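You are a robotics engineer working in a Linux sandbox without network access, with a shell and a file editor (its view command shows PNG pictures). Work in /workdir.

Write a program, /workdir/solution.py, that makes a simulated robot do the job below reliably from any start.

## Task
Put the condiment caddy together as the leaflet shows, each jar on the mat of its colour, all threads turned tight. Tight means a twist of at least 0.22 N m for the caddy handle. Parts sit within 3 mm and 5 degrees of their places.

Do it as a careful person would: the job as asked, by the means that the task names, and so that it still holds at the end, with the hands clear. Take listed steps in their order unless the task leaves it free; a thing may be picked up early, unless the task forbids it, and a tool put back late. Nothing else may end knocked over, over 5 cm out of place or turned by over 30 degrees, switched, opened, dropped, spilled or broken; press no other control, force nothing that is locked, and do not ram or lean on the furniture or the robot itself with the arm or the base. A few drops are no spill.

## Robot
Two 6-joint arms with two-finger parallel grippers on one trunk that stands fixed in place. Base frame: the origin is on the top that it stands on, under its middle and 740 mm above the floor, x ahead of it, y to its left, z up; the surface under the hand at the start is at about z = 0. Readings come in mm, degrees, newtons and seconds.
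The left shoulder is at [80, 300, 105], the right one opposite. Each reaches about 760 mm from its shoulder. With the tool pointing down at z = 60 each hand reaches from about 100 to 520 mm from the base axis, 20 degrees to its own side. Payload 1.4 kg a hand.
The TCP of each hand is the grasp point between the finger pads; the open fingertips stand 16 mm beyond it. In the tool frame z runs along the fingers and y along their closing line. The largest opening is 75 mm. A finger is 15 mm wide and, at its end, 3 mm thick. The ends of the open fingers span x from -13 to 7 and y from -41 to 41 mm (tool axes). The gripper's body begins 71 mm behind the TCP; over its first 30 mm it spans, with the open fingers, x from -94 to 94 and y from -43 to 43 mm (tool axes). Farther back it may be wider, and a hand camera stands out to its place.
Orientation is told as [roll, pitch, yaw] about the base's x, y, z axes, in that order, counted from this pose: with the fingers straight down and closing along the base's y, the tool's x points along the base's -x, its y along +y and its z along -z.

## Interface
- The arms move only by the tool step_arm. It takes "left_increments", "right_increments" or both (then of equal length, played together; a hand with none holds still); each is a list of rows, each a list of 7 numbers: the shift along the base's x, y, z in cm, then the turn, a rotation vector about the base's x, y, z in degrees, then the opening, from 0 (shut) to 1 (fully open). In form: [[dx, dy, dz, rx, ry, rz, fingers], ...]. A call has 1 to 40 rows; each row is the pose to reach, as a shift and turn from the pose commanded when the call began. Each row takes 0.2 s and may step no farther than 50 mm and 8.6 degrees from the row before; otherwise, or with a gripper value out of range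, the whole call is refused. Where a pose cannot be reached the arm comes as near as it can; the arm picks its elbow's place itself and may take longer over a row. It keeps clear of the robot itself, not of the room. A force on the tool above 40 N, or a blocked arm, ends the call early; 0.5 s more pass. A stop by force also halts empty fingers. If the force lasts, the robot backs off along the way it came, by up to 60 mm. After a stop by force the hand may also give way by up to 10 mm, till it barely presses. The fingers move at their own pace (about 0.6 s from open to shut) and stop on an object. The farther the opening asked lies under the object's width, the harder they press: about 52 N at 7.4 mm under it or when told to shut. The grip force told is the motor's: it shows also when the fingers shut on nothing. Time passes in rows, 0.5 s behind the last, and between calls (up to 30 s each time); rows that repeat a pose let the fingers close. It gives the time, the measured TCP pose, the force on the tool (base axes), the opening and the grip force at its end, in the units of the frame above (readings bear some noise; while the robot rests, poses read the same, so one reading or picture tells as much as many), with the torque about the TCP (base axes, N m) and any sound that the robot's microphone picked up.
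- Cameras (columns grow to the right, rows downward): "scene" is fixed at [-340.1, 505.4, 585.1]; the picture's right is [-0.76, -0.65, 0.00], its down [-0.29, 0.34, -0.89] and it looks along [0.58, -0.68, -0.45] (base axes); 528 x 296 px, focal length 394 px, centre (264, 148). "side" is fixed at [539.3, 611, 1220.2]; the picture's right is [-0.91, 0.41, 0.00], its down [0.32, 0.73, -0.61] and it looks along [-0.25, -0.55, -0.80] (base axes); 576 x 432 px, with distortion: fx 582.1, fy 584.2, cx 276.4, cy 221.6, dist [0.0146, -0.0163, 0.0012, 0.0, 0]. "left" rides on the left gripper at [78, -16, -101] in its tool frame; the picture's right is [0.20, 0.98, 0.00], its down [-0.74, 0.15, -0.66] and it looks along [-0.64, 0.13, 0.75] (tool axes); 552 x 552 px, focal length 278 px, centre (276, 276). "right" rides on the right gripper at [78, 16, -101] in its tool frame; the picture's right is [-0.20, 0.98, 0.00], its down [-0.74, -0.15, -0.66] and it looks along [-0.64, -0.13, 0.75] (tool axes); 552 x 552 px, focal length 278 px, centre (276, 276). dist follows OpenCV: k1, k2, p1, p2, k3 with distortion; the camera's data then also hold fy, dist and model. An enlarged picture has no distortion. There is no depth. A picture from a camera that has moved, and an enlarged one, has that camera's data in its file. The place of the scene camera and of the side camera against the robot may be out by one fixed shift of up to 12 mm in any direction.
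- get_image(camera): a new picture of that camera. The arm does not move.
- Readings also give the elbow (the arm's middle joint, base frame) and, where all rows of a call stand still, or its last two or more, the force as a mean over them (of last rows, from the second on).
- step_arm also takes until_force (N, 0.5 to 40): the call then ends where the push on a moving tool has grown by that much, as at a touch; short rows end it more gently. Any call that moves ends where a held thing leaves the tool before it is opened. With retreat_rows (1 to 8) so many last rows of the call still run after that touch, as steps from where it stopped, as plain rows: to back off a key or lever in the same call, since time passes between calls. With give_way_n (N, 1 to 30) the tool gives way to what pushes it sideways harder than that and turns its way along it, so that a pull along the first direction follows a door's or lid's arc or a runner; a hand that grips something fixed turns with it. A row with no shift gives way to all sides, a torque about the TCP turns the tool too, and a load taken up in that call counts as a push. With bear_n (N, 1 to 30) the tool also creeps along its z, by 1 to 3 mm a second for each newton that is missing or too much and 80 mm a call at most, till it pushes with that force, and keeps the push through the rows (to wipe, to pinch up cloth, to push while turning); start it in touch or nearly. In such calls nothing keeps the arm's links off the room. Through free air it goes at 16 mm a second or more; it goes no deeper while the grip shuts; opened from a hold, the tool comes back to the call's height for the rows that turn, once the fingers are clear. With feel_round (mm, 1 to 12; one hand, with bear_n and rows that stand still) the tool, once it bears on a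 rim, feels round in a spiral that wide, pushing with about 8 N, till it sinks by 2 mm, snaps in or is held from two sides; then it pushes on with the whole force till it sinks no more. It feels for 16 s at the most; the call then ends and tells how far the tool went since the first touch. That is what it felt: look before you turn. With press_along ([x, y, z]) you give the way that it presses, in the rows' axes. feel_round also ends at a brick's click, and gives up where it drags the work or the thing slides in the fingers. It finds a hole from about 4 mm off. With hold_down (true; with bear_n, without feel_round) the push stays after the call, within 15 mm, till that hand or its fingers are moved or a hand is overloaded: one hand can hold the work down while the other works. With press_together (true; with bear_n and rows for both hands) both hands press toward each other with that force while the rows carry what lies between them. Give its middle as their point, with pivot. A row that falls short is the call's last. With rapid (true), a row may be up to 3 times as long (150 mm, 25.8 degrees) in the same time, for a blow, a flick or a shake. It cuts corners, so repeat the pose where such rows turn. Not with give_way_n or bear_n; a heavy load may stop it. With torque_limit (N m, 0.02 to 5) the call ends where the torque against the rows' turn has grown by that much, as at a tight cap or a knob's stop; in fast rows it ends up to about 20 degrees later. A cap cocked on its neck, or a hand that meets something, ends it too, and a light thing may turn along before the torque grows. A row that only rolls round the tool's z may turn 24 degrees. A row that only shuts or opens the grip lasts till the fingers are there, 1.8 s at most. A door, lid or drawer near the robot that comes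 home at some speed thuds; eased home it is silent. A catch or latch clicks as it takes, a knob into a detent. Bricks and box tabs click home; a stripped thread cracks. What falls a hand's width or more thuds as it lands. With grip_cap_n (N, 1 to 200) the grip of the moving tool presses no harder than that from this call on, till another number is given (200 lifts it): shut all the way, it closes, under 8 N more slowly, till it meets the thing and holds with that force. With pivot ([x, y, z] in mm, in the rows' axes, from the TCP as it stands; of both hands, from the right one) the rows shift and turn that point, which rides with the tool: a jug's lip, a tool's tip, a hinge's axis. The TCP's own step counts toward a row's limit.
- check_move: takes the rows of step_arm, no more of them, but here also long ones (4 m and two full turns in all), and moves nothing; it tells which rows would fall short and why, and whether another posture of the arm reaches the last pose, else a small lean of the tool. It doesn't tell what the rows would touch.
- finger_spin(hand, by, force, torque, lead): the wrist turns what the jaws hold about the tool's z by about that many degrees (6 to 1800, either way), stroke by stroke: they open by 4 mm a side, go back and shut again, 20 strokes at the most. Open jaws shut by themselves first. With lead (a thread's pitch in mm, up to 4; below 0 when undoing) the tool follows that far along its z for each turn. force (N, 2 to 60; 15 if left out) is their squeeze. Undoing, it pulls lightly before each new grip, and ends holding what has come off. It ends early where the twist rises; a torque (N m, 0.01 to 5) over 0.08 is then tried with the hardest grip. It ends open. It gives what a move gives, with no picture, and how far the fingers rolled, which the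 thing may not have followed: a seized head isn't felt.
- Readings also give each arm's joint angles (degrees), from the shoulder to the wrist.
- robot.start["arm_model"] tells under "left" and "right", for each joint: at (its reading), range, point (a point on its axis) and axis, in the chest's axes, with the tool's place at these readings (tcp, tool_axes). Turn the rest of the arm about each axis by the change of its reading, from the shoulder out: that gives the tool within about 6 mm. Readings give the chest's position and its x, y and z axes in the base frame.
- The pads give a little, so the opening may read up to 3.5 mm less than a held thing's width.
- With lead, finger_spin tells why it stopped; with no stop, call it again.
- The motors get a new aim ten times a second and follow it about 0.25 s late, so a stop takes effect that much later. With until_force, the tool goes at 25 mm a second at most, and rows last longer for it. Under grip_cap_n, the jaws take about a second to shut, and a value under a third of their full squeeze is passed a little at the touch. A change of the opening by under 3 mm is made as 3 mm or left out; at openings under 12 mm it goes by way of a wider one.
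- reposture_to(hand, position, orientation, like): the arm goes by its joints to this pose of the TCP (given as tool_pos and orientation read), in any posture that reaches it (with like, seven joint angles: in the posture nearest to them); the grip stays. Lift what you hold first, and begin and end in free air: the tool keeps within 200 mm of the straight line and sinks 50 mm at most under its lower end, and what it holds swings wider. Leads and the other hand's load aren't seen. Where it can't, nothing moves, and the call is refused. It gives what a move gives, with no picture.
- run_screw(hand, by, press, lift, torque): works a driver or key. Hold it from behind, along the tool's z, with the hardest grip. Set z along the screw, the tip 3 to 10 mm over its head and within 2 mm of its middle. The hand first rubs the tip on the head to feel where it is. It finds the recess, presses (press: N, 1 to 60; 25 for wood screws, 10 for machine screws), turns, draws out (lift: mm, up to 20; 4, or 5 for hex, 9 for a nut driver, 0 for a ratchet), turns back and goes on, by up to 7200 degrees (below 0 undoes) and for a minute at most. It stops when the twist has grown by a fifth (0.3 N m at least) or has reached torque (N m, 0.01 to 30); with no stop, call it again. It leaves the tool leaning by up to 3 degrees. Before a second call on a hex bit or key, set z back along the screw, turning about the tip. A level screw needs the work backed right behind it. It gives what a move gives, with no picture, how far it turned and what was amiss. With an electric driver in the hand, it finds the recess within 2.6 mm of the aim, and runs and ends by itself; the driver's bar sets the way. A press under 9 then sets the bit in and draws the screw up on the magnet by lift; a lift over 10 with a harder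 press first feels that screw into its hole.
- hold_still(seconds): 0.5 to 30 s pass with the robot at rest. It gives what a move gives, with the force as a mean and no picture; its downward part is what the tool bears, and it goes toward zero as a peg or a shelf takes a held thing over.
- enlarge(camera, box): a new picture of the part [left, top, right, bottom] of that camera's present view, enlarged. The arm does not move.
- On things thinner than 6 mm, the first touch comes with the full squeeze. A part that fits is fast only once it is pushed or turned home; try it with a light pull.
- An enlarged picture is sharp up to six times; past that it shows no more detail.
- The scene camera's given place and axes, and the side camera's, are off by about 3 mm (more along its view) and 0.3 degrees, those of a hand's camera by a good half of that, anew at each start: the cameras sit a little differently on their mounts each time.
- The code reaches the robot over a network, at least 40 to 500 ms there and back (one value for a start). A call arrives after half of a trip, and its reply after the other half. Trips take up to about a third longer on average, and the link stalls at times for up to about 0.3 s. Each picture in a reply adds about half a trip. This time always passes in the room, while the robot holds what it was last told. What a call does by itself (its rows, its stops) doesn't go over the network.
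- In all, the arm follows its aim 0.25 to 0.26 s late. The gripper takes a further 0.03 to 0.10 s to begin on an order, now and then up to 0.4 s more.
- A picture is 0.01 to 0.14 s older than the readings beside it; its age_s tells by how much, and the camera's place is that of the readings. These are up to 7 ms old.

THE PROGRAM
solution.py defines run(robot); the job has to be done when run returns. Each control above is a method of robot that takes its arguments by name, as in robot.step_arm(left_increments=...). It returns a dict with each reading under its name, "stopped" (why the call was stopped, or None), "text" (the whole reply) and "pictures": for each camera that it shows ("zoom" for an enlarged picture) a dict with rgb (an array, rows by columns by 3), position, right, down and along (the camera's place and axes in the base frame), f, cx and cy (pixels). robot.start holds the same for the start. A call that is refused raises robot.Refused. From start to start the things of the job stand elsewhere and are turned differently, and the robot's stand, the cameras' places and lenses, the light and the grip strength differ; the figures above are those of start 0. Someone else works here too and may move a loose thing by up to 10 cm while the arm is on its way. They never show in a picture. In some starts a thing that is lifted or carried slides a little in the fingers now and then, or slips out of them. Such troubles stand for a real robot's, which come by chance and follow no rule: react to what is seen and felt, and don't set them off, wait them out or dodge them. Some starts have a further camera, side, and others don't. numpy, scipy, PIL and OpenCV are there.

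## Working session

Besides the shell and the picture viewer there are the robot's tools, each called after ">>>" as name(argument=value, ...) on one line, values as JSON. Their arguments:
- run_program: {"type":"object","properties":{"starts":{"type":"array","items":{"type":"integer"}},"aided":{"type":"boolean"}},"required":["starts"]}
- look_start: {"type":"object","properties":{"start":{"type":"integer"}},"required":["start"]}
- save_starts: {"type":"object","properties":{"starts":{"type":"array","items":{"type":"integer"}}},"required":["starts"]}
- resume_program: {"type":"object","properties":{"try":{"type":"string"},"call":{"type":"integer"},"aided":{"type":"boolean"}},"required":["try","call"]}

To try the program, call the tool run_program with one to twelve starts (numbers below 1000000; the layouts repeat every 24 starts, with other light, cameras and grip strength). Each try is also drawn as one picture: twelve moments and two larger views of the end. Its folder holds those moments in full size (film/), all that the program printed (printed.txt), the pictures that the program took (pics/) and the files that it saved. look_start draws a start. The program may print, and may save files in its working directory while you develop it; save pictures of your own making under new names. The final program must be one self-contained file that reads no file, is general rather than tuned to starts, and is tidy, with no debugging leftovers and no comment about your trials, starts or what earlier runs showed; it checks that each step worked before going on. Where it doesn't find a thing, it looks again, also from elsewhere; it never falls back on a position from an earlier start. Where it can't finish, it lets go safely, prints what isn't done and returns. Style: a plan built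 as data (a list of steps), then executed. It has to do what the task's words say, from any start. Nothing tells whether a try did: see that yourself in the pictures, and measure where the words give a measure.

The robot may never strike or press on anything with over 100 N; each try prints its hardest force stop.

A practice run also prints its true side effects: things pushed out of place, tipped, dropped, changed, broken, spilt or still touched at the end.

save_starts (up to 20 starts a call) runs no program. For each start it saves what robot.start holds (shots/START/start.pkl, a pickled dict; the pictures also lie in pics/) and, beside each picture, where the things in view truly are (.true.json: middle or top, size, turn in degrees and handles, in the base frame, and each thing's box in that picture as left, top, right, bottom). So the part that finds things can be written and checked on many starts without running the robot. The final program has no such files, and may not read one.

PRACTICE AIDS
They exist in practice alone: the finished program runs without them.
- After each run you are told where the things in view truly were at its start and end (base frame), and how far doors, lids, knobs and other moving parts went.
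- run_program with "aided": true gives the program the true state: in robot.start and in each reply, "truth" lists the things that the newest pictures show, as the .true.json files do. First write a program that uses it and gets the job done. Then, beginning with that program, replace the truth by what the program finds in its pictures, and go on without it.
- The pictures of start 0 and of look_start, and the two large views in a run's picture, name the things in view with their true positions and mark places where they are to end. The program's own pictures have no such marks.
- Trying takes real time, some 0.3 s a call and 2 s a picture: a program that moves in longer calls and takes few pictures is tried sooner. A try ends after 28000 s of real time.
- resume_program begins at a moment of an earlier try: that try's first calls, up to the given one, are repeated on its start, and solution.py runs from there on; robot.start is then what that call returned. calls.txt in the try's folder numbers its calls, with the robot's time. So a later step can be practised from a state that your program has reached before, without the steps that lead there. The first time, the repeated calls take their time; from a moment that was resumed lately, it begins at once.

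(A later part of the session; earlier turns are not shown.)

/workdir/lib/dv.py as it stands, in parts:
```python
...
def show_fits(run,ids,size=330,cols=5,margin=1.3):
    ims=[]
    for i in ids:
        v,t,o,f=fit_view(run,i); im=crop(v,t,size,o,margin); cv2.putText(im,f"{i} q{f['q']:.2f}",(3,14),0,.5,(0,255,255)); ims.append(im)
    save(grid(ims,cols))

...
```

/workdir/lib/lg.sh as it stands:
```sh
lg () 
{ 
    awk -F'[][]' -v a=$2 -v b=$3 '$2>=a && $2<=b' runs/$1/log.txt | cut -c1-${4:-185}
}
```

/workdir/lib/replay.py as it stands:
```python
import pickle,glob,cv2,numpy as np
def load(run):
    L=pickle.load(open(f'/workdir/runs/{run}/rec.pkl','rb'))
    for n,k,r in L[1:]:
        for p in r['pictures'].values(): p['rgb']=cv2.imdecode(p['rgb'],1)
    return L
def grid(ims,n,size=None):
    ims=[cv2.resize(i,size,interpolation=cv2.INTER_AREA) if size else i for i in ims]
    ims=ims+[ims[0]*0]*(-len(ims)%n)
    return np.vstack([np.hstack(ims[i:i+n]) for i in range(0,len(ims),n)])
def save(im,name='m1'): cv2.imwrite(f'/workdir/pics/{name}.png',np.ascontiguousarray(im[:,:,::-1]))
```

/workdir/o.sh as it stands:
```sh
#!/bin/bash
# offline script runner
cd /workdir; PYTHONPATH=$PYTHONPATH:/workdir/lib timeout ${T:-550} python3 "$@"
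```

View /workdir/pics/m1.png

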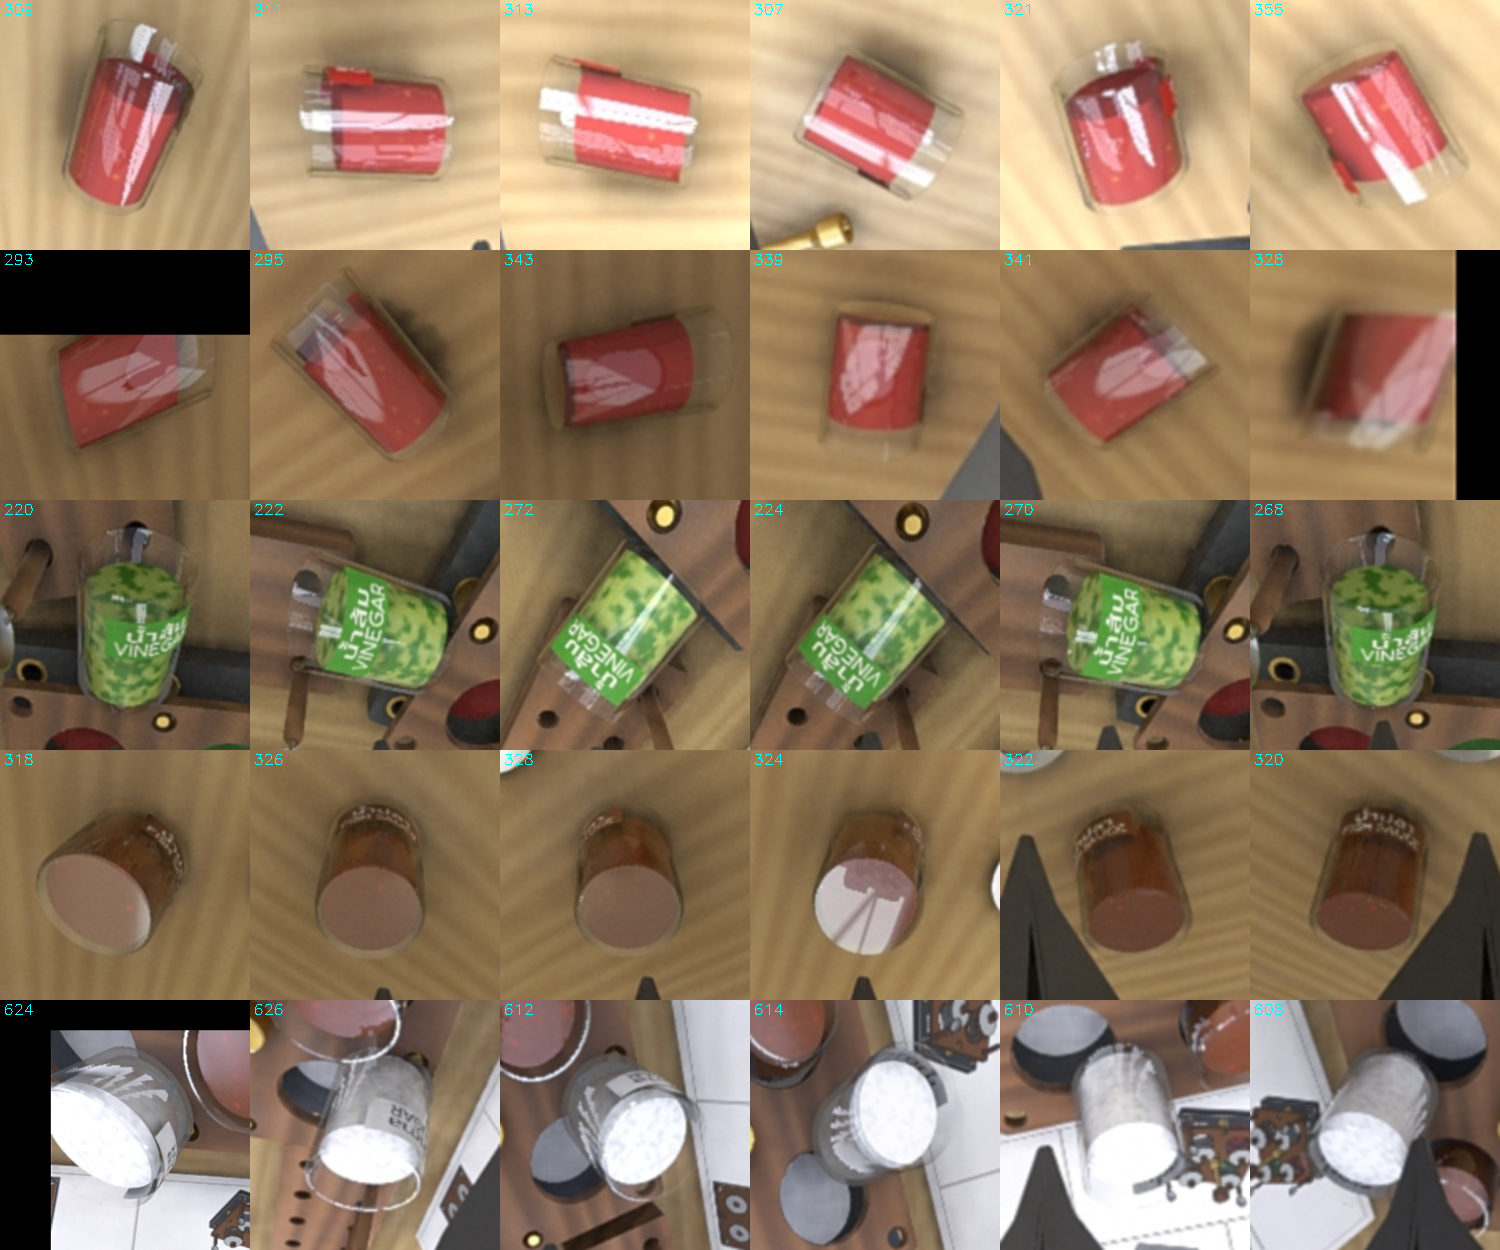

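```bash
cd /workdir; . lib/lg.sh; lg 030_start77 929 990 190 | grep -v "rows" | head -40; echo; lg 030_start74 889 1150 190 | head -90
```

```text
[929]   fit#218 ring plate  q0.80 moved [ 0.  -1.1  0.5 -0.1  0.1 -0. ] at [ 301.2 -277.7   49.4] err [ 0.2 -0.7  0.6] tilt 0 yaw 0
[929]   fit#219 spoon  q0.67 moved [ 0.3  0.   0.   0.2  1.1 -0. ] at [ 214.6 -199.5   11.5] err [ 0.2 -0.6 -0.3] tilt 1 yaw -0
[929] SNAP handle t=2293
[929] CARRY handle  r 8.2 [ 511. -550.] [517. -63.  20.  12.] [359.   6.  16.  -3.] spot [345. -96.]
[931]   fit#220 handle  q0.86 moved [ 0.1 -0.6  0.4 -0.2 -0.  -0.8] at [ 511.4 -550.4   11.7] 
[934]   fit#221 handle  q0.77 moved [ 1.1  2.4  0.1 -0.1 -0.  -0.6] at [ 512.4 -548.1   11.8] 
[940]   fit#222 handle held q0.88 moved [ 0.3 -0.2  2.3  0.1  0.8 -0.8] at [ 509.8 -546.4   36. ]  | taken
[943] DROPPED handle from [ 495.3 -268.1  285. ] rel base [  0. 196.] w0
[943] SNAP dropped t=2345
[943] TROUBLE dropped
[960] shown ring plate [ 301.7 -276.8   49.2] 0.81
[960] cand handle 8 v 48 g 114s 0.56[ 374 -411   23] l87
[966] cand handle 11 v 3 g 11s 0.66[ 376 -414   17] l83
[966] stock 8 views; missing [] gone []
[966]    + handle [ 376.  -414.2   17.4] 125 84 
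[966] shown lid [ 342.3 -230.9   86.3] 1.00
[966] shown lid [ 347.2 -318.4   85.4] 1.00
[966] shown lid [ 255.5 -235.9   85.9] 0.99
[966] shown lid [ 259.1 -324.    85.1] 1.00
[966] shown spoon [ 387.5 -355.3   11.4] 0.65
[966] shown spoon [ 224.7 -363.8   11. ] 0.83
[966] shown spoon [ 378.1 -190.2   13.8] 0.63
[966] shown spoon [ 214.9 -198.6   11.9] 0.70
[966] TROUBLE no hand can bring a handle to its place
[982] shown ring plate [ 301.4 -276.8   49.3] 0.83
[982] cand handle 8 v 48 g 111s 0.68[ 376 -414   18] l83
[988] cand handle 11 v 3 g 9s 0.68[ 376 -414   18] l83
[988] stock 8 views; missing [] gone []
[988]    + handle [ 376.2 -413.8   17.9] -169 84 
[988] shown lid [ 342.2 -230.8   86.2] 1.00
[988] shown lid [ 347.  -318.4   85.3] 1.00
[988] shown lid [ 255.5 -235.8   86. ] 1.00
[988] shown lid [ 258.9 -323.9   85.4] 1.00
[988] shown spoon [ 387.1 -355.4   11.3] 0.85
[988] shown spoon [ 224.3 -363.8   11.4] 0.88
[988] shown spoon [ 377.8 -190.3   13.5] 0.82
[988] shown spoon [ 214.7 -198.6   12.1] 0.73
[988] TROUBLE no hand can bring a handle to its place

[889]     r 2 rows  at [343.6 -14.5 289.2] miss [-0.1 -0.1 -1.7 -0.1  0.2  0. ] F [-0.3  0.2 -1. ] T [-1.  0.  1.] w0.0 
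[889] DROPPED spoon from [361.8   3.1 187.1] rel base [150.  52.] w0
[889] LANDED condiment spoon [277.0, -60.0, 5.0] rel [218. -31.   7.] tilt 90
[889] LANDED fish sauce jar [409.0, 457.0, 35.0] rel [-304.   84.   33.] tilt 180
[889] SNAP dropped t=1976
[889] TROUBLE dropped
[890]     r 5 rows  at [343.9 -14.1 332.9] miss [ 0.4  0.5  3.7  0.3 -0.6  0.2] F [-2.  -2.4 -3.9] T [ 3. -5. -2.] w0.0 
[891]     r 23 rows  at [  92.3 -691.8  237.9] miss [-0.9  2.4 -4.6  1.3  0.   0.2] F [ 0.7  6.3 -5.7] T [-2.  2. -6.] w0.0 
[892]     l 23 rows  at [285.9  17.  214.8] miss [-2.2 -0.  -1.5 -0.   0.4 -0.2] F [ 2.9 -1.3  1.6] T [ 3.  5. -1.] w0.0 
[894]     l 15 rows  at [306.5  75.8 216.1] miss [-0.2  1.2  1.9 -0.2  0.5  0.1] F [-2.7  2.1 -4.6] T [ 0. -9.  4.] w0.0 
[896]     l 15 rows  at [362.1  99.4 215.1] miss [-0.3  1.1 -1.2  0.2 -0.   0.2] F [ 1.5 -1.5  1.7] T [5. 1. 2.] w0.0 
[898]     l 6 rows  at [295.   36.5 219.7] miss [ 0.1 -1.4  1.9 -0.5 -0.5 -0.4] F [ 0.7 -0.1  1.6] T [-4.  7. -2.] w0.0 
[900]     l 28 rows  at [147.3  94.8 215.8] miss [-0.4 -0.1 -0.5 -1.  -0.2 -0.7] F [ 1.8  1.2 -1.7] T [-6.  0. -3.] w0.0 
[902]     l 15 rows  at [166.5 160.7 205.3] miss [ 0.1 -0.3 -0.3 -0.4 -0.   0. ] F [ 0.2 -1.2  0.6] T [4. 3. 2.] w0.0 
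[904]     l 15 rows  at [235.  163.2 216.3] miss [-0.2  1.3  0.   0.  -0.1  0.4] F [-1.7 -0.3 -0.3] T [ 7. -1.  4.] w0.0 
[906]     l 6 rows  at [138.3 140.2 202.4] miss [-0.1  0.3  0.3  0.1  0.1 -0.4] F [ 2.2 -0.2  0.5] T [-1.  5. -5.] w0.0 
[907] shown ring plate [315.5 154.9  48.2] 0.82
[907] cand spoon 8 v 33 g 48s 0.73[276 -59   6] l89
[907] cand brown jar 8 v 30 g 4s
[908]     l 34 rows  at [ 94.9 714.5 252.5] miss [-1.1  0.7  3.6  0.5 -0.  -0.4] F [1.  2.2 2.4] T [-2.  3.  1.] w0.0 
[909]     r 29 rows  at [281.3 -73.1 128.7] miss [-2.9  0.7  1.4  0.5 -0.2 -0.2] F [ 1.3  0.4 -0.1] T [0. 4. 1.] w0.0 
[911]     r 12 rows  at [258.  -80.2 125.5] miss [-0.2 -0.8  0.  -0.2  0.1  0.2] F [1.8 3.2 1.7] T [ 0.  6. -4.] w0.0 
[913]     r 12 rows  at [261.2 -53.1 128. ] miss [ 0.3 -0.2  0.7 -0.6  0.2  0.1] F [-2.4 -0.4 -1.5] T [ 5. -3.  6.] w0.0 
[914] cand spoon 11 v 3 g 8s 0.73[277 -59   6] l89
[914] stock 8 views; missing ['brown jar'] gone []
[914]    + spoon [277.4 -59.2   6.3] 1 90 err [0.4 0.8 1.3] tilt 90 yaw -180
[915]     r 22 rows  at [  97.  -693.9  242.1] miss [ 3.7  0.3 -0.4 -0.  -0.1  0. ] F [ 0.7  5.8 -4.8] T [-7. -1. -3.] w0.0 
[916]     l 26 rows  at [170.5 -34.5 271.8] miss [-2.7  2.6 -2.   0.3  0.4  0.1] F [-0.4  1.1 -3.1] T [-2. -3.  3.] w0.0 
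[918]     l 7 rows  at [348.7  93.3 275.8] miss [1.  0.4 0.4 0.1 0.  0. ] F [-3.7 -0.5 -4.7] T [ 3. -6.  5.] w0.0 
[920]     l 7 rows  at [414.5 299.8 277.1] miss [-1.5  0.3  0.5 -0.1 -0.3 -0.2] F [-0.6 -1.4 -0.7] T [3. 6. 1.] w0.0 
[922]     l 7 rows  at [353.8 507.9 277. ] miss [ 0.3 -0.   0.2  0.   0.   0.1] F [-1.  -2.  -2.4] T [-2. -6.  3.] w0.0 
[924]     l 7 rows  at [183.6 642.3 275.7] miss [ 0.9 -0.6 -0.3 -0.3  0.  -0. ] F [ 1.4 -1.  -2.9] T [ 3. -1.  1.] w0.0 
[926]     l 32 rows  at [ 56.9 661.7 269.7] miss [ 1.1  1.7 -1.6 -0.2 -0.3 -0. ] F [-0.7 -0.3  0.5] T [ 4. -3.  1.] w0.0 
[928]     l 7 rows  at [258.5 594.8 272.9] miss [-0.9  0.   0.4  0.3  0.1 -0.4] F [2.  1.3 1.6] T [-2.  1. -2.] w0.0 
[930]     l 7 rows  at [389.1 423.7 274.1] miss [ 0.4 -0.9  1.2 -0.4 -0.1 -0. ] F [-2.3  0.7 -2.3] T [ 0.  2. -2.] w0.0 
[932]     l 7 rows  at [397.9 211.5 271.4] miss [ 0.9  0.4 -0.9  0.1 -0.2  0.2] F [0.9 0.8 0.1] T [-2.  5. -1.] w0.0 
[934]     l 7 rows  at [302.8  53.1 272.2] miss [-1.5  0.8  1.   0.2 -0.  -0.2] F [-0.4  2.2  0.2] T [-1.  1. -2.] w0.0 
[936]     l 35 rows  at [ 94.2 714.8 249.5] miss [-1.8  1.   0.6  0.3 -0.2  0. ] F [0.5 2.9 2.1] T [ 0. -1.  3.] w0.0 
[937]     r 25 rows  at [173.3  33.4 262.7] miss [-3.3 -0.4 -1.4  0.1 -0.2 -0.2] F [3.5 1.7 3.4] T [-2.  7.  3.] w0.0 
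[939]     r 7 rows  at [342.1 -89.2 268. ] miss [-2.5  0.7  3.   0.1  0.2  0.3] F [1.9 1.1 1. ] T [-1.  3.  4.] w0.0 
[941]     r 7 rows  at [ 414.8 -288.5  262.2] miss [ 3.6 -1.1 -3.2  0.1  0.1  0. ] F [ 0.2  0.6 -0.9] T [-1. -3.  0.] w0.0 
[943]     r 7 rows  at [ 351.7 -487.3  265.3] miss [-0.8  0.2  0.1 -0.2  0.  -0.2] F [-0.4  1.6 -2.1] T [-3. -2. -4.] w0.0 
[945]     r 7 rows  at [ 190.6 -617.8  265.7] miss [ 0.9 -0.   1.2 -0.   0.   0. ] F [ 0.9  0.2 -0.7] T [ 0.  3. -5.] w0.0 
[947]     r 32 rows  at [  63.3 -648.6  269.5] miss [ 0.1 -0.1 -1.3 -0.  -0.5 -0.1] F [ 0.  -1.6  1.6] T [-3. -4.  0.] w0.0 
[949]     r 7 rows  at [ 264.4 -586.3  273.5] miss [-2.1 -1.   1.9 -0.2  0.2 -0.2] F [ 2.1 -2.3  3.2] T [ 5. -1. -3.] w0.0 
[951]     r 7 rows  at [ 397.7 -416.6  269.4] miss [ 0.9  0.2 -2.7  0.1 -0.   0.1] F [ 2.  -0.6  2.2] T [-2.  6.  0.] w0.0 
[953]     r 7 rows  at [ 409.8 -204.5  275.6] miss [ 2.8 -0.4  3.6  0.2 -0.2 -0.1] F [-1.5 -0.9 -1.4] T [ 2. -4.  2.] w0.0 
[955]     r 7 rows  at [315.9 -45.  270.6] miss [-0.  -0.1 -1.  -0.1  0.   0.1] F [0.  0.4 1.3] T [-2. -1.  8.] w0.0 
[956] cand brown jar 20 v 30 g 9s
[956] stock 20 views; missing ['brown jar'] gone []
[956] shown lid [361.5 198.4  84.7] 1.00
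[956] shown lid [271.9 200.4  84. ] 0.97
[956] shown lid [270.1 113.4  85.3] 1.00
[956] shown spoon [394.   70.   11.2] 0.92
[956] CARRY spoon 2  r 10.7 [277.   0.] [ 292. -132.  -35.   -0.] [402.  -8.  55.  -0.] 
[957]     r 39 rows  at [ 277.4 -103.2   77.3] miss [ 0.4  1.1  1.3  0.4 -0.   0.2] F [ 0.3 -0.7  1.9] T [2. 7. 6.] w34.9 
[958]   fit#152 spoon  q0.88 moved [-0.6  0.8  0.2 -0.   0.   0.4] at [276.3   1.1   6.5] err [0.3 0.9 1.8] tilt 90 yaw 180
[959]     r 5 rows  at [ 277.1 -104.1   46. ] miss [-0.1 -0.7 -0.2 -0.   0.4 -0.1] F [0.1 0.2 0.8] T [-2.  4. -4.] w34.9 
[960]     r 8 rows {'until_force': 12.0} at [ 277.  -103.6   16.9] miss [-0.3 -0.2 -1.3 -0.1 -0.2  0. ] F [ 0.4 -0.1  0.9] T [-1.  2.  2.] w34.9 
[961]   fit#153 spoon  q0.86 moved [ 0.9 -0.5 -0.3 -0.1  0.  -0.1] at [277.2   0.6   6.2] err [1.  0.4 1.6] tilt 90 yaw 179
[962]     r 2 rows  at [ 277.2 -103.1   16.4] miss [ 0.2  0.5 -0.5  0.2 -0.3  0.1] F [ 0.4 -0.7  0.3] T [4. 2. 3.] w5.2 
[963]     r 2 rows  at [ 276.7 -103.5   16.5] miss [-0.5 -0.4  0.  -0.1  0.2 -0. ] F [-0.5 -0.5  1.3] T [ 2.  0. -2.] w35.2 
[963] TROUBLE the grip on the spoon failed
[964]     r 5 rows  at [ 276.1 -103.9   55.2] miss [-0.6 -0.3 -1.3 -0.2  0.6 -0.1] F [ 0.1  0.1 -0.1] T [ 0.  2. -2.] w35.2 
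[965]     r 22 rows  at [  93.8 -692.5  240.4] miss [ 0.5  1.7 -2.1  0.5 -0.1  0.3] F [-0.2  2.  -0.9] T [-1. -2. -2.] w35.2 
[966]     l 24 rows  at [200.9   7.8 219.3] miss [-3.7  1.1 -1.9  0.5  0.8 -0. ] F [ 2.6 -2.1  1.6] T [ 3.  1. -4.] w0.0 
[968]     l 15 rows  at [225.7  73.6 214. ] miss [ 1.1  0.5 -0.2  0.2  0.5  0.4] F [ 0.6 -0.8  0.6] T [2. 3. 3.] w0.0 
[970]     l 15 rows  at [293.8  72.2 221.9] miss [-0.1  0.7  0.7  0.1  0.4 -0.2] F [-1.4  0.5 -2.7] T [ 1. -2.  5.] w0.0 
[972]     l 6 rows  at [204.5  39.5 218.5] miss [-1.2  0.   0.7  0.2 -0.1 -0.4] F [1.5 0.8 1.1] T [-2.  0. -3.] w0.0 
[973] shown ring plate [315.6 155.2  47.9] 0.85
[973] cand spoon 4 v 33 g 41s 0.71[264 -62   6] l88
[973] cand brown jar 4 v 30 g 3s
[974]     l 34 rows  at [ 94.7 715.1 249.8] miss [-1.3  1.3  1.   0.5 -0.4 -0.6] F [-1.2 -3.7 -3.4] T [-1.  0. -2.] w0.0 
[975]     r 29 rows  at [270.4 -78.2 128.6] miss [-1.6 -1.6  1.3  0.2  0.   0. ] F [1.7 0.6 0.1] T [-1.  1.  1.] w0.0 
[977]     r 12 rows  at [246.9 -82.6 125.4] miss [ 0.7  0.1 -0.1 -0.2  0.2  0.3] F [0.8 2.2 0.1] T [0. 6. 2.] w0.0 
[979]     r 12 rows  at [247.5 -55.4 128.2] miss [-0.8  0.8  0.9 -0.5  0.2  0.3] F [2.5 1.3 1.1] T [-5. -1.  2.] w0.0 
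[980] cand spoon 7 v 3 g 9s 0.72[264 -61   6] l88
[980] stock 4 views; missing ['brown jar'] gone []
[980]    + spoon [264.4 -61.5   6.1] -1 88 err [-1.6  0.5  1.1] tilt 90 yaw 180
[981]     r 22 rows  at [  94.6 -694.1  244.5] miss [ 1.3  0.1  2.  -0.1  0.1 -0.4] F [ 1.7 -3.1  2.8] T [ 7.  2. -2.] w0.0 
[982]     l 28 rows  at [ 96.1 -54.7 272.9] miss [-3.4 -0.4 -0.3  0.2  0.6 -0.1] F [ 1.4 -1.5  2. ] T [ 3. -1. -1.] w0.0 
[984]     l 7 rows  at [297.1  39.  274.2] miss [-0.1  2.5 -0.6 -0.2 -0.1  0. ] F [-3.1  1.1 -4.3] T [-3. -2. -1.] w0.0 
[986]     l 7 rows  at [408.4 222.9 277.9] miss [ 1.4 -1.5  1.7  0.1 -0.3  0.1] F [-1.9 -0.2 -1.2] T [ 0.  4. -3.] w0.0 
[988]     l 7 rows  at [389.1 439.8 274.8] miss [-0.2 -1.5 -1.9 -0.3  0.3 -0.5] F [-1.2 -2.1 -2.7] T [-5. -4. -3.] w0.0 
[990]     l 7 rows  at [250.1 610.8 277.8] miss [-0.1  2.1  1.4  0.1 -0.1  0.2] F [-0.2 -3.8 -4.7] T [4. 7. 2.] w0.0 
[992]     l 32 rows  at [131.4 652.3 270.1] miss [ 1.7  0.4 -1.7 -0.4  0.1  0. ] F [-1.3 -1.5 -2. ] T [ 0. -7.  1.] w0.0 
[994]     l 7 rows  at [314.6 547.2 273.7] miss [-0.6  1.4  0.9  0.2  0.1 -0.1] F [ 0.4  1.3 -0.8] T [ 5. -2.  0.] w0.0 
[996]     l 7 rows  at [406.9 350.9 272.6] miss [ 0.6 -1.6 -0.2 -0.4 -0.2 -0. ] F [ 0.3  0.6 -0.3] T [-2. -2. -1.] w0.0 
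[998]     l 7 rows  at [369.4 143.2 273. ] miss [-0.7  1.3  1.1  0.2 -0.2  0.2] F [-0.4  0.1  0. ] T [ 9. -3.  3.] w0.0 
[1000]     l 7 rows  at [246.5   4.5 270. ] miss [ 0.1 -1.3 -0.6  0.2 -0.1 -0.3] F [-0.4  3.  -1.8] T [ 4.  2. -3.] w0.0 
```

```bash
cd /workdir; . lib/lg.sh; lg 030_start80 696 860 170 | grep -v "rows\|shown" | head -50; echo; lg 030_start80 77 110 170 | grep -v "rows" | head -30; echo; lg 030_start74 171 240 200 | head -70
```

```text
[696] DROPPED spoon from [288.9 -19.9  65.7] rel base [-81.  82.] w0
[696] LANDED condiment spoon [289.0, -23.0, 72.0] rel [-81.  79.  73.] tilt 4
[696] SNAP dropped t=1662
[696] TROUBLE dropped
[705] cand spoon 4 v 33 g 26s 0.33[286 -20  71] l1 0.33[458 -20  64] l93
[711] cand spoon 7 v 1 g 1s 0.34[285 -21  71] l2
[717] cand spoon 7 v 1 g 3s 0.30[470 -20  49] l86
[717] stock 4 views; missing ['spoon'] gone []
[759] cand spoon 20 v 33 g 59s 0.29[290 -21  71] l1 0.28[ 468 -148   32] l99
[765] cand spoon 23 v 1 g 1s 0.34[287 -21  71] l1
[771] cand spoon 23 v 1 g 2s
[771] stock 20 views; missing ['spoon'] gone []
[771] CARRY spoon 3  r 3.4 [288. -20.] [358.  39.  11.  -1.] [358.  -6.  11.  -0.] 
[773]   fit#172 spoon  q0.35 moved [ 0.1 -0.  -0.  -0.1 -0.3  0. ] at [287.6 -20.1  10.5] err [-2.8  2.3 -1.3] tilt 4 yaw 124
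[776]   fit#173 spoon  q0.37 moved [-0.7  0.3  0.  -0.5 -0.2  0. ] at [286.9 -19.9  10.5] err [-3.8  2.9 -1.3] tilt 4 yaw 124
[779] TROUBLE the grip on the spoon failed
[788] cand spoon 4 v 33 g 35s 0.38[291 -22  67] l0 0.33[459 -24  70] l101 0.30[460 -23  61] l91
[794] cand spoon 7 v 2 g 2s 0.31[292 -22  67] l0
[800] cand spoon 7 v 2 g 5s 0.30[470 -20  49] l86
[800] stock 4 views; missing ['spoon'] gone []
[842] cand spoon 20 v 33 g 61s 0.30[294 -24  67] l1 0.30[473 -19  56] l84
[848] cand spoon 23 v 1 g 1s 0.32[291 -23  67] l0
[854] cand spoon 23 v 1 g 3s
[854] stock 20 views; missing ['spoon'] gone []
[854] CARRY spoon 3  r 2.7 [ 406. -349.] [347.  11.  10.  -1.] [358. -51.  10.   0.] 
[856]   fit#174 rack  q0.92 moved [-4.4  1.7 -0.2  0.1  0.1  0.2] at [ 376.2 -355.5   -0.2] 
[856]   fit#175 spoon  q0.85 moved [-0.3 -0.4 -0.   0.5 -0.4 -0. ] at [ 400.8 -347.7    7.7] err [-0.4  1.4 -1. ] tilt 0 yaw 1
[859]   fit#176 rack  q0.85 moved [-0.6  1.2 -0.8  0.   0.1  0.1] at [ 375.6 -354.3   -1. ] 
[859]   fit#177 spoon  q0.77 moved [ 0.1 -0.2  0.   0.   0.1 -0. ] at [ 400.3 -346.6    6.9] err [-0.8  2.4 -1.9] tilt 0 yaw 1

[77] cand red jar 35 v 1 g 1s 0.51[ 233 -269   33] l0
[77] stock 32 views; missing [] gone []
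[77]    + leaflet [ 616.3 -141.1  140. ] 1 0 
[77]    + ring plate [315.1 133.6  13.8] 73 0 err [0.1 0.6 1.8] tilt 0 yaw 0
[77]    + rack [ 379.9 -356.9   13.5] -87 0 
[77]    + spoon [ 399.4 -264.3   67.5] -87 1 err [ 3.4  0.7 -1.5] tilt 0 yaw 0
[77]    + spoon [ 400.2 -307.    67.5] -87 0 err [ 1.2 -0.  -1.5] tilt 0 yaw 0
[77]    + spoon [ 407.7 -391.5   67.6] -87 0 err [ 4.7 -0.5 -1.4] tilt 0 yaw 0
[77]    + spoon [ 403.2 -349.4   67.6] -87 0 err [ 2.2 -0.4 -1.4] tilt 0 yaw 0
[77]    + handle [ 556.9 -525.2   16. ] -130 87 
[77]    + lid [222.3 324.8  18.2] 0 0 err [-1.7 -2.2  3.2] tilt 0
[77]    + lid [305.4 399.9  18.5] 0 0 err [-1.6 -2.1  3.5] tilt 0
[77]    + lid [ 201.4 -543.6   14.4] 0 0 err ?
[77]    + lid [ 189.1 -635.3   15.1] 0 0 err [ 3.1 -4.3  0.1] tilt 0
[77]    + green jar [149.2 -99.6  34.1] 0 0 
[77]    + brown jar [ 45.9 118.9  35.1] 0 0 err [-2.1  1.9  0.1] tilt 0
[77]    + white jar [106.4   2.7  36.6] 0 0 err [ 0.4 -0.3  1.6] tilt 0
[77]    + pillar [ 496.1 -495.2   21.6] 0 0 err [ 4.1 -0.2 -0.4] tilt 0
[77]    + pillar [ 491.4 -250.3   21. ] 0 0 err [ 3.4  0.7 -1. ] tilt 0
[77]    + pillar [ 227.1 -467.6   22. ] 0 0 err [ 3.1 -2.6  0. ] tilt 0
[77]    + pillar [ 304.5 -420.6    8.4] -178 90 err [ 2.5 -2.6 -0.6] tilt 90
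[77]    + red jar [ 232.6 -269.    32.8] 0 0 err [-1.4 -0.  -2.2] tilt 0
[77] SNAP pillar 1 t=219
[77] CARRY pillar 1  r 2.8 [ 227. -468.] [237.   0.   0.  -0.] [385.  -0.   0.   0.] 
[80]   fit#0 pillar  q0.92 moved [-2.6  3.3 -0.1 -0.   0.  -0. ] at [ 224.5 -464.3   -0.1] err [ 0.5  0.7 -0.1] tilt 0
[83]   fit#1 pillar  q1.00 moved [-0.2  1.2 -0.1  0.  -0.  -0. ] at [ 224.4 -463.1   -0.1] err [ 0.3  1.9 -0.1] tilt 0
[86]   fit#2 pillar held q1.00 moved [ 0.   0.4 -0.2  0.  -0.  -0. ] at [ 223.9 -462.3   26.3] err [0.  2.6 0.3] tilt 0 | STEADY [ 0.2  0.2 -0.   0.  -0.  -0. ] err [0.  
[87] TRUTHMOVE brass pillar [ 402. -118.   67.] 1
[88]   fit#3 pillar held q1.00 moved [-0.   0.1 -0.6 -0.  -0.  -0. ] at [ 398.3 -115.6   43.6] err [-3.8  2.3 -1.4] tilt 1 | STEADY [-0. -0. -0.  0.  0.  0.] err [-3.8  2
[88]   fit#4 base  q0.01 moved [ 0.3  0.4 -0.  -0.   0.  -0.6] at [ 316.9 -113.5   -0. ] err ?

[171]   fit#45 ring plate  q0.90 moved [-0.3  0.1  1.2 -0.1  0.  -0.2] at [315.4 155.4  49. ] err [0.4 0.4 0.5] tilt 0 yaw -0
[171] SNAP green jar t=374
[171] CARRY green jar  l 2.0 [ 80. -83.] [383.  -3.  -0.  -0.] [316.   3.   0.   0.] 
[172]     l 12 rows  at [ 78.4 -83.6 118.3] miss [-1.9 -0.8  1.3  0.1  0.2  0.1] F [ 1.1  2.5 -0.7] T [-1.  4.  4.] w64.6 
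[173]   fit#46 green jar  q0.62 moved [ 0.7  0.4 -0.   0.  -0.   0. ] at [ 80.9 -82.3  -0.1] 
[174]     l 5 rows  at [ 80.4 -83.5  87. ] miss [-0.5 -1.1  0.1 -0.3  0.1 -0.2] F [-0.5 -5.7  1.7] T [6. 2. 0.] w64.6 
[175]     l 8 rows {'until_force': 12.0} at [ 82.1 -81.7  57.4] miss [ 1.2  0.7 -1.5  0.1 -0.1  0.2] F [-0.3 -0.9 -0.1] T [2. 2. 0.] w64.6 
[176]   fit#47 green jar  q0.68 moved [ 1.6 -0.6  0.  -0.   0.  -0. ] at [ 82.5 -82.9  -0. ] 
[177]     l 2 rows  at [ 82.9 -81.6  57.4] miss [ 0.8  0.1  0.   0.1  0.1 -0.1] F [-0.9  1.1  0.3] T [-3.  1.  2.] w51.3 
[178]     l 6 rows  at [ 83.5 -82.9  82.7] miss [ 0.5 -1.3 -2.7  0.1 -0.   0.1] F [ 0.4 -2.1  0.6] T [ 3. -3. -4.] w50.5 
[179]   fit#48 green jar held q0.58 moved [ -0.   -0.4 -14.6  -0.4   0.    0. ] at [ 82.8 -84.1  10.7]  | taken
[180]     l 21 rows  at [357.5 201.1 150.8] miss [-1.1  1.4 -0.2  0.4  0.4  0.3] F [-5.   1.5 -4.2] T [ 2. -1.  1.] w50.5 
[181]   fit#49 green jar held q0.60 moved [-0.  -0.2 -1.  -0.   0.  -0. ] at [360.7 199.9  77.9]  | STEADY [-0.1 -0.2 -0.  -0.   0.  -0. ] 
[181]   fit#50 ring plate  q0.83 moved [-0.9  0.8  0.2 -0.2  0.   0.1] at [314.4 156.2  49.2] err [-0.6  1.2  0.5] tilt 0 yaw 0
[182]     l 5 rows  at [358.8 200.6 135.1] miss [ 1.3 -0.3  0.2 -0.2 -0.4  0. ] F [-0.4 -0.4 -2.2] T [2. 1. 0.] w50.5 
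[183]   fit#51 green jar held q0.61 moved [-0.  -0.1 -0.3  0.3  0.   0. ] at [360.7 199.6  62.8]  | STEADY [ 0.   0.2 -0.   0.2 -0.1  0. ] 
[183]   fit#52 ring plate  q0.83 moved [ 0.8 -0.  -0.2 -0.1  0.  -0. ] at [315.2 156.1  49. ] err [0.2 1.2 0.2] tilt 0 yaw 0
[184]     l 3 rows  at [358.6 200.9 129.6] miss [ 0.2 -0.1 -0.   0.3 -0.   0.1] F [ 0.3 -1.6 -0.5] T [3. 3. 4.] w50.5 
[185]     l 5 rows {'until_force': 12.0} at [359.2 201.7 116.9] miss [ 0.8  0.7 -0.7 -0.1  0.2 -0.4] F [ 0.4 -0.1 -0.7] T [3. 2. 2.] w50.5 
[186]     l 8 rows {'until_force': 12.0} at [358.4 200.8 103.6] miss [-0.1 -0.3 12.9 -0.3 -0.9  0. ] F [ 1.9 -1.3  8.1] T [11.  7. -3.] w50.5 
[187]     l 8 rows  at [357.  201.5 121. ] miss [  1.   -0.1 -13.6   0.1   0.7  -0.1] F [ 1.4 -0.9 -1.7] T [-1. -3. -3.] w50.5 
[188]     l 2 rows  at [356.4 201.6 134.7] miss [ 0.3 -0.1  0.1  0.1  0.2  0.1] F [-1.6 -0.1 -3.3] T [ 1. -3. -3.] w50.5 
[189]   fit#53 green jar held q0.61 moved [-0.1 -0.2 -0.1 -0.2  0.7 -0. ] at [356.3 200.3  62.5]  | STEADY [-0.1 -0.2 -0.  -0.1  0.  -0. ] 
[189]   fit#54 ring plate  q0.76 moved [-1.1 -0.1  0.  -0.1  0.1 -0.1] at [314.1 156.1  49. ] err [-0.9  1.1  0.2] tilt 0 yaw -0
[190]     l 3 rows  at [355.7 200.8 129.4] miss [ 0.6 -0.9 -0.2 -0.1 -0.3  0.1] F [ 2.5 -1.1 -1. ] T [ 0.  2. -3.] w50.5 
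[191]     l 2 rows  at [355.7 201.9 129.1] miss [ 0.6  0.2 -0.5 -0.1 -0.2 -0.2] F [ 0.7 -1.1 -0.3] T [ 2. -1. -2.] w50.5 
[192]     l 5 rows {'until_force': 12.0} at [355.6 201.8 119. ] miss [ 0.5  0.2  1.4 -0.2 -0.2 -0.1] F [ 0.9 -0.5 -0.7] T [-1. -2.  2.] w50.5 
[193] NOTE stopped in row 8 (left hand): the force on the tool changed by as much as was asked; the commanded pose now lies on the row's line, as far along as the tool got ["stopped in row 8 (left han
[193]     l 8 rows {'until_force': 12.0} at [355.5 201.3 104.1] miss [ 0.4 -0.3 13.5 -0.3 -1.1  0.2] F [-1.2  0.6 -1.8] T [1. 3. 1.] w50.5 True
[194]     l 8 rows  at [359.7 199.8 131.4] miss [-0.2 -0.5 -3.2  0.3  1.   0.1] F [-1.2  1.8 -3.7] T [ 0. -2.  0.] w50.5 
[195]   fit#55 green jar held q0.65 moved [ 0.3 -0.4  1.5 -0.2  2.2 -0. ] at [356.9 198.8  60.8]  | STEADY [-0.1 -0.3 -0.  -0.   0.   0. ] 
[195]   fit#56 ring plate  q0.83 moved [-0.5 -1.2  0.3 -0.   0.  -0.3] at [313.6 154.8  49.2] err [-1.4 -0.2  0.4] tilt 0 yaw -0
[196]     l 3 rows  at [359.8 199.2 129.5] miss [ 0.1  0.1 -0.3  0.   0.2 -0.5] F [ 1.4  0.  -0.3] T [3. 6. 4.] w50.5 
[197]     l 5 rows {'until_force': 12.0} at [359.9 199.2 118.7] miss [ 0.2  0.   0.9 -0.  -0.2 -0.3] F [ 1.5 -0.6 -0.9] T [ 3.  2. -3.] w50.5 
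[198]     l 8 rows {'until_force': 12.0} at [358.8 198.4 103.6] miss [-0.9 -0.8 12.8 -0.4 -1.4  0.1] F [1.6 0.9 8.4] T [10.  6. -7.] w50.5 
[199]     l 8 rows  at [356.6 201.2 122.7] miss [  4.1   0.1 -12.1   0.3   0.4   0.1] F [ 0.4 -0.2 -2.2] T [ 1. -6. -2.] w50.5 
[200]     l 2 rows  at [355.  200.7 132.1] miss [ 2.5 -0.4 -2.7  0.  -0.2  0. ] F [ 1.2 -0.4 -3.5] T [ 1. -7. -1.] w50.5 
[201]     l 2 rows  at [353.9 200.2 135.4] miss [ 1.4 -0.9  0.6 -0.3 -0.5 -0.1] F [ 5.1 -1.6 -1.9] T [  0. -11.   1.] w50.5 
[202]   fit#57 green jar held q0.61 moved [ 0.1 -0.   1.3 -0.   1.9 -0. ] at [353.2 198.8  64.6]  | STEADY [ 0.1  0.4 -0.   0.2 -0.   0. ] 
[202]   fit#58 ring plate  q0.78 moved [-1.4 -0.4  0.5 -0.   0.1 -0.1] at [312.2 154.5  49.8] err [-1.8  0.5  0.8] tilt 0 yaw -0
[203]     l 3 rows  at [353.1 200.7 135.2] miss [ 1.9  0.1  5.  -0.3 -1.3  0. ] F [ 2.6 -0.4 -0.4] T [ 1. -4.  2.] w50.5 
[204]     l 2 rows  at [352.9 200.3 127. ] miss [ 1.6 -0.3 -3.2  0.1  0.1  0. ] F [ 0.4  0.6 -0.9] T [ 4. -5. -2.] w50.5 
[205]     l 2 rows  at [351.2 201.1 128.2] miss [-0.1  0.5 -2.   0.1  0.3  0. ] F [ 5.3 -1.6  0.3] T [ 4. -4.  1.] w50.5 
[206]     l 5 rows {'until_force': 12.0} at [350.9 200.5 119.5] miss [-0.4 -0.1  1.3  0.1 -0.   0. ] F [ 3.5 -0.6 -0.4] T [ 3. -7. -1.] w50.5 
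[207] NOTE stopped in row 8 (left hand): the force on the tool changed by as much as was asked; the commanded pose now lies on the row's line, as far along as the tool got ["stopped in row 8 (left han
[207]     l 8 rows {'until_force': 12.0} at [352.8 200.9 105.4] miss [ 1.5  0.3 14.2 -0.3 -1.2  0. ] F [0.3 0.8 0.5] T [5. 2. 2.] w50.5 True
[208]     l 8 rows  at [357.9 199.3 132.9] miss [-3.   1.4 -2.3  0.5  1.4  0. ] F [-4.   1.4 -4.1] T [2. 0. 1.] w50.5 
[209]     l 2 rows  at [359.2 198.1 133.8] miss [-1.7  0.2 -1.4  0.3  0.7 -0.1] F [ 1.4 -0.7 -1.3] T [ 2.  9. -2.] w50.5 
[210]   fit#59 green jar held q0.69 moved [ 0.3  0.   1.7 -0.1 -0.2  0. ] at [359.6 196.6  63.4]  | taken
[210]   fit#60 ring plate  q0.84 moved [ 4.  -0.6 -0.5 -0.1 -0.3 -1.2] at [316.2 153.8  49.3] err [ 0.2 -0.1  0.3] tilt 0 yaw -1
[211]     l 4 rows  at [361.3 197.8 130.6] miss [-4.1  1.5  2.5  0.1  0.6 -0.1] F [ 3.  -1.1  1. ] T [ 8. 13. -5.] w50.5 
[212]     l 2 rows  at [364.  197.2 128.3] miss [-1.4  0.9  0.1  0.1  0.1 -0.1] F [-1.6  1.4 -1.7] T [ 5. 10.  2.] w50.5 
[213]     l 2 rows  at [365.3 196.7 128.2] miss [-0.   0.4  0.   0.2 -0.   0.2] F [-2.1  0.7 -2.3] T [ 8. 15. -1.] w50.5 
[214]     l 5 rows {'until_force': 12.0} at [366.1 196.2 115.9] miss [ 0.8 -0.1 -0.3  0.2 -0.2  0.1] F [-0.6  0.3  0. ] T [ 6. 10.  1.] w50.5 
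[215]     l 8 rows {'until_force': 12.0} at [363.3 197.7 104.5] miss [-2.1  1.3 15.3 -0.3 -1.3 -0. ] F [-2.1  0.5  7.4] T [ 7. -7.  4.] w50.5 
[216]     l 7 rows  at [366.7 198.3 115.6] miss [  5.5  -1.9 -17.6  -0.2   0.7  -0. ] F [ 1.2 -0.3 -1.9] T [3. 3. 0.] w50.5 
[217]     l 2 rows  at [365.8 198.9 132.5] miss [ 4.5 -1.3 -0.6 -0.5 -1.  -0.1] F [-4.   1.1 -5. ] T [ 3. -1.  3.] w50.5 
[218]     l 2 rows  at [363.3 198.9 134.9] miss [ 2.1 -1.2  1.7 -0.2 -0.7  0.3] F [ 1.1 -0.4 -2.4] T [ 2. -2.  2.] w50.5 
[219]     l 2 rows  at [362.8 199.3 134.7] miss [ 1.6 -0.8  1.5 -0.1 -0.5 -0. ] F [ 2.8 -0.4 -0.9] T [ 5. -1.  4.] w50.5 
[220]   fit#61 green jar held q0.61 moved [ 0.1 -0.3 -0.8 -0.5  6.7  0. ] at [356.8 198.8  63.8]  | taken
[220]   fit#62 ring plate  q0.72 moved [-1.3  1.1 -0.1  0.   0.1 -0.2] at [314.9 154.9  49.1] err [-1.1  0.9  0.2] tilt 0 yaw 0
[221]     l 4 rows  at [358.1 201.1 126.3] miss [-2.1 -0.2 -2.4  0.1  0.8 -0.3] F [ 3.4 -1.3 -1.7] T [ 1.  3. -1.] w50.2 
[222]     l 2 rows  at [359.  200.9 128. ] miss [-1.2 -0.4 -0.8  0.1  0.1 -0.2] F [ 0.2  0.5 -2.3] T [-4.  1.  1.] w50.2 
[223]     l 2 rows  at [359.3 201.9 128.8] miss [-0.9  0.6  0.1  0.   0.   0.3] F [-0.2  0.2 -2.3] T [ 3.  2. -2.] w50.2 
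[224]     l 2 rows  at [360.4 201.5 130.3] miss [ 0.2  0.2  1.6 -0.1 -0.1  0.1] F [ 1.1 -0.5 -2.2] T [-1.  1.  2.] w50.2 
[225]     l 5 rows {'until_force': 12.0} at [360.5 200.7 117.3] miss [ 0.3 -0.7  0.6 -0.  -0.1  0.1] F [ 0.5  0.7 -0.7] T [-1.  4.  0.] w50.2 
[226]     l 8 rows {'until_force': 12.0} at [360.3 201.4 103.4] miss [ 0.2  0.  13.6 -0.3 -1.4 -0.2] F [ 1.5 -1.3  8.7] T [10.  4.  3.] w50.2 
[227]     l 8 rows  at [359.7 198.  119.3] miss [  1.    1.4 -14.4   0.7   1.3  -0. ] F [-4.   2.5 -5. ] T [-5. -3. -5.] w50.2 
[228]     l 2 rows  at [359.1 197.4 132.1] miss [ 0.4  0.8 -1.6  0.3  0.2 -0. ] F [ 0.7  0.3 -1.6] T [ 3. -3. -2.] w50.2 
[229]   fit#63 green jar held q0.58 moved [ 0.  -0.   0.3  0.   2.2 -0. ] at [357.8 196.4  61.4]  | taken
```

```bash
cd /workdir; . lib/lg.sh; lg 030_start74 230 290 200 | head -40; cat > /tmp/a.py <<'E'
from dv import *
show_fits('030_start74',[47,48,49,51,53,63,64,65],380,4,1.5)
E
./o.sh /tmp/a.py
```

```text
[230]     l 3 rows  at [357.6 197.6 130.6] miss [-1.2  2.3  1.9  0.3  0.5  0.2] F [2.  0.6 0. ] T [ 6.  5. -1.] w50.2 
[231]     l 2 rows  at [357.2 196.9 128.1] miss [-1.6  1.6 -0.6  0.4  0.2  0.2] F [ 1.1  1.2 -0.9] T [9. 5. 2.] w50.2 
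[232]     l 2 rows  at [357.3 196.8 128.1] miss [-1.5  1.5 -0.6  0.4  0.1  0.1] F [ 0.1  1.9 -2. ] T [ 8.  3. -1.] w50.2 
[233]     l 2 rows  at [357.6 196.6 128.2] miss [-1.2  1.3 -0.5  0.5  0.1 -0. ] F [-2.1  2.  -2.3] T [10.  5.  1.] w50.2 
[234]     l 2 rows  at [358.8 196.7 128.8] miss [-0.   1.4  0.1  0.5  0.1 -0.1] F [-1.7  2.8 -3.4] T [17.  3.  2.] w50.2 
[235]     l 5 rows {'until_force': 12.0} at [359.3 196.6 118.1] miss [ 0.5  1.3  1.4  0.3  0.  -0. ] F [ 0.9  2.8 -0.4] T [16.  2. -2.] w50.2 
[236] NOTE stopped in row 8 (left hand): the force on the tool changed by as much as was asked; the commanded pose now lies on the row's line, as far along as the tool got ["stopped in row 8 (left han
[236]     l 8 rows {'until_force': 12.0} at [357.4 198.8 103.8] miss [-1.4  3.6 14.2  0.4 -0.9  0.1] F [-0.7  0.4 -1.2] T [10.  2.  4.] w50.2 True
[236] TROUBLE the green jar does not go in
[237]     l 6 rows  at [358.1 198.7 115.4] miss [ 0.7 -0.1 -0.4  0.   0.   0. ] F [-2.7  0.5 -2.4] T [ 6.  0. -4.] w50.2 
[238]     l 5 rows  at [358.2 198.4 153.7] miss [ 0.  -0.3 -1.8  0.1  0.2  0. ] F [-2.1  0.7 -3.1] T [ 5. -2. -1.] w50.2 
[239]     l 10 rows  at [417.6 331.9  93. ] miss [-0.6  0.8 -1.8 -0.3  0.3  0.1] F [ 2.1 -0.9 -0.8] T [4. 9. 6.] w50.1 
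[240]   fit#65 green jar held q0.85 moved [-0.   0.2 -9.9 -0.6  0.   0. ] at [419.  329.9  12.3]  | taken
[241]     l 3 rows  at [418.  329.1  89.3] miss [-0.2 -1.6  0.6 -0.3 -0.2 -0.1] F [-4.5  0.8 -1.9] T [-7. -4. -5.] w50.1 
[242]   fit#66 green jar held q0.83 moved [ 0.   0.3  0.2 -0.1 -0.  -0. ] at [420.2 328.1   8.9]  | STEADY [ 0.1  0.1  0.  -0.1 -0.   0. ] 
[243]     l 3 rows  at [418.9 330.3  86. ] miss [ 0.7 -0.1  2.3  0.1 -0.3  0. ] F [ 0.   0.2 -1.2] T [-5. -2.  0.] w50.1 
[244]     l 2 rows  at [417.6 330.3  82.4] miss [-0.5 -0.2 -1.3  0.  -0.1 -0. ] F [-1.8  0.9 -2.2] T [-3. -3.  0.] w50.1 
[245]     l 3 rows {'until_force': 12.0} at [417.5 330.7  82. ] miss [-0.6  0.2  4.3  0.  -0.1  0.1] F [ 0.1 -0.7  2.5] T [-1. -4. -3.] w50.1 
[245] SNAP put t=482
[246]     l 2 rows  at [417.5 331.   81.4] miss [-0.1  0.3 -0.5 -0.1  0.2  0.1] F [ 0.  -0.1  0.7] T [1. 5. 0.] w64.0 
[247]     l 7 rows  at [418.4 331.3 140.7] miss [ 0.9  0.3 -0.8  0.1 -0.4  0. ] F [-2.1 -0.2 -0.9] T [-1. -2.  4.] w64.0 
[248]     l 16 rows  at [377.6 270.2 219.3] miss [ 0.4 -1.  -1.9 -0.3  0.2 -0.6] F [ 1.4 -0.4  0.6] T [-1. -4. -4.] w0.0 
[250]     l 15 rows  at [331.6 324.1 215.1] miss [ 0.7  1.5  0.9  0.1 -0.5  0.5] F [ 1.6 -1.   0.7] T [0. 0. 2.] w0.0 
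[252]     l 15 rows  at [368.3 381.1 221. ] miss [ 0.3  0.1 -0.3 -0.1  0.9  0. ] F [1.1 1.1 0. ] T [2. 0. 3.] w0.0 
[254]     l 6 rows  at [348.4 287.9 218. ] miss [-1.3 -1.   0.1 -0.  -0.2 -0.6] F [-2.5  1.9 -0.8] T [-6. -2.  1.] w0.0 
[256]     l 26 rows  at [298.3 158.6 222.2] miss [ 0.3 -0.4  1.  -0.8 -0.7 -0.7] F [2.4 0.1 2.6] T [ 0.  9. -7.] w0.0 
[258]     l 15 rows  at [277.1 225.  214.3] miss [ 0.6  0.1  0.1 -0.4 -0.1  0.2] F [-0.8  0.8 -0.9] T [-1. -2.  2.] w0.0 
[260]     l 15 rows  at [334.1 264.2 220.6] miss [-0.   1.  -0.6  0.3  0.4 -0.2] F [-0.7  0.1 -0.9] T [ 4. -4.  6.] w0.0 
[262]     l 6 rows  at [279.2 185.7 218.5] miss [-0.9 -0.8  0.7 -0.2 -0.  -0.1] F [ 0.6  1.7 -0.2] T [-6.  3. -3.] w0.0 
[263] shown ring plate [315.2 154.2  48.9] 0.91
[263] cand green jar 8 v 32 g 12s 0.63[416 328  35] l0 0.33[436 331  26] l90
[264]     l 28 rows  at [402.4 312.3 154.8] miss [ 0.9  0.9 -0.1 -0.6 -0.5 -0.7] F [1.9 0.3 0.9] T [-4.  1. -2.] w0.0 
[266]     l 12 rows  at [390.1 326.6 154.4] miss [ 0.8  0.6  0.4 -0.3 -0.2  0.1] F [2.5 1.3 1.4] T [-4.  2.  2.] w0.0 
[268]     l 12 rows  at [398.3 342.  155. ] miss [-0.7 -0.4  0.1 -0.2  0.8 -0.1] F [ 2.4 -0.9  1.6] T [-2.  2.  0.] w0.0 
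[269] cand green jar 11 v 3 g 3s 0.62[418 329  37] l0
[269] stock 8 views; missing [] gone []
[269]    + green jar [418.2 328.8  37.4] 0 0 
[269] CARRY green jar  l 2.3 [418. 329.] [359.  -5.  -0.  -0.] [318. -28.   0.   0.] 
[270]     l 11 rows  at [417.6 329.5 119.8] miss [-0.7  0.6  0.4  0.2 -0.4  0.3] F [-2.1 -0.7 -0.6] T [ 4. -1. -2.] w65.2 
[271]   fit#67 green jar  q0.74 moved [-0.9  1.2 -0.3  0.  -0.  -0. ] at [417.3 330.    2.1] 
```

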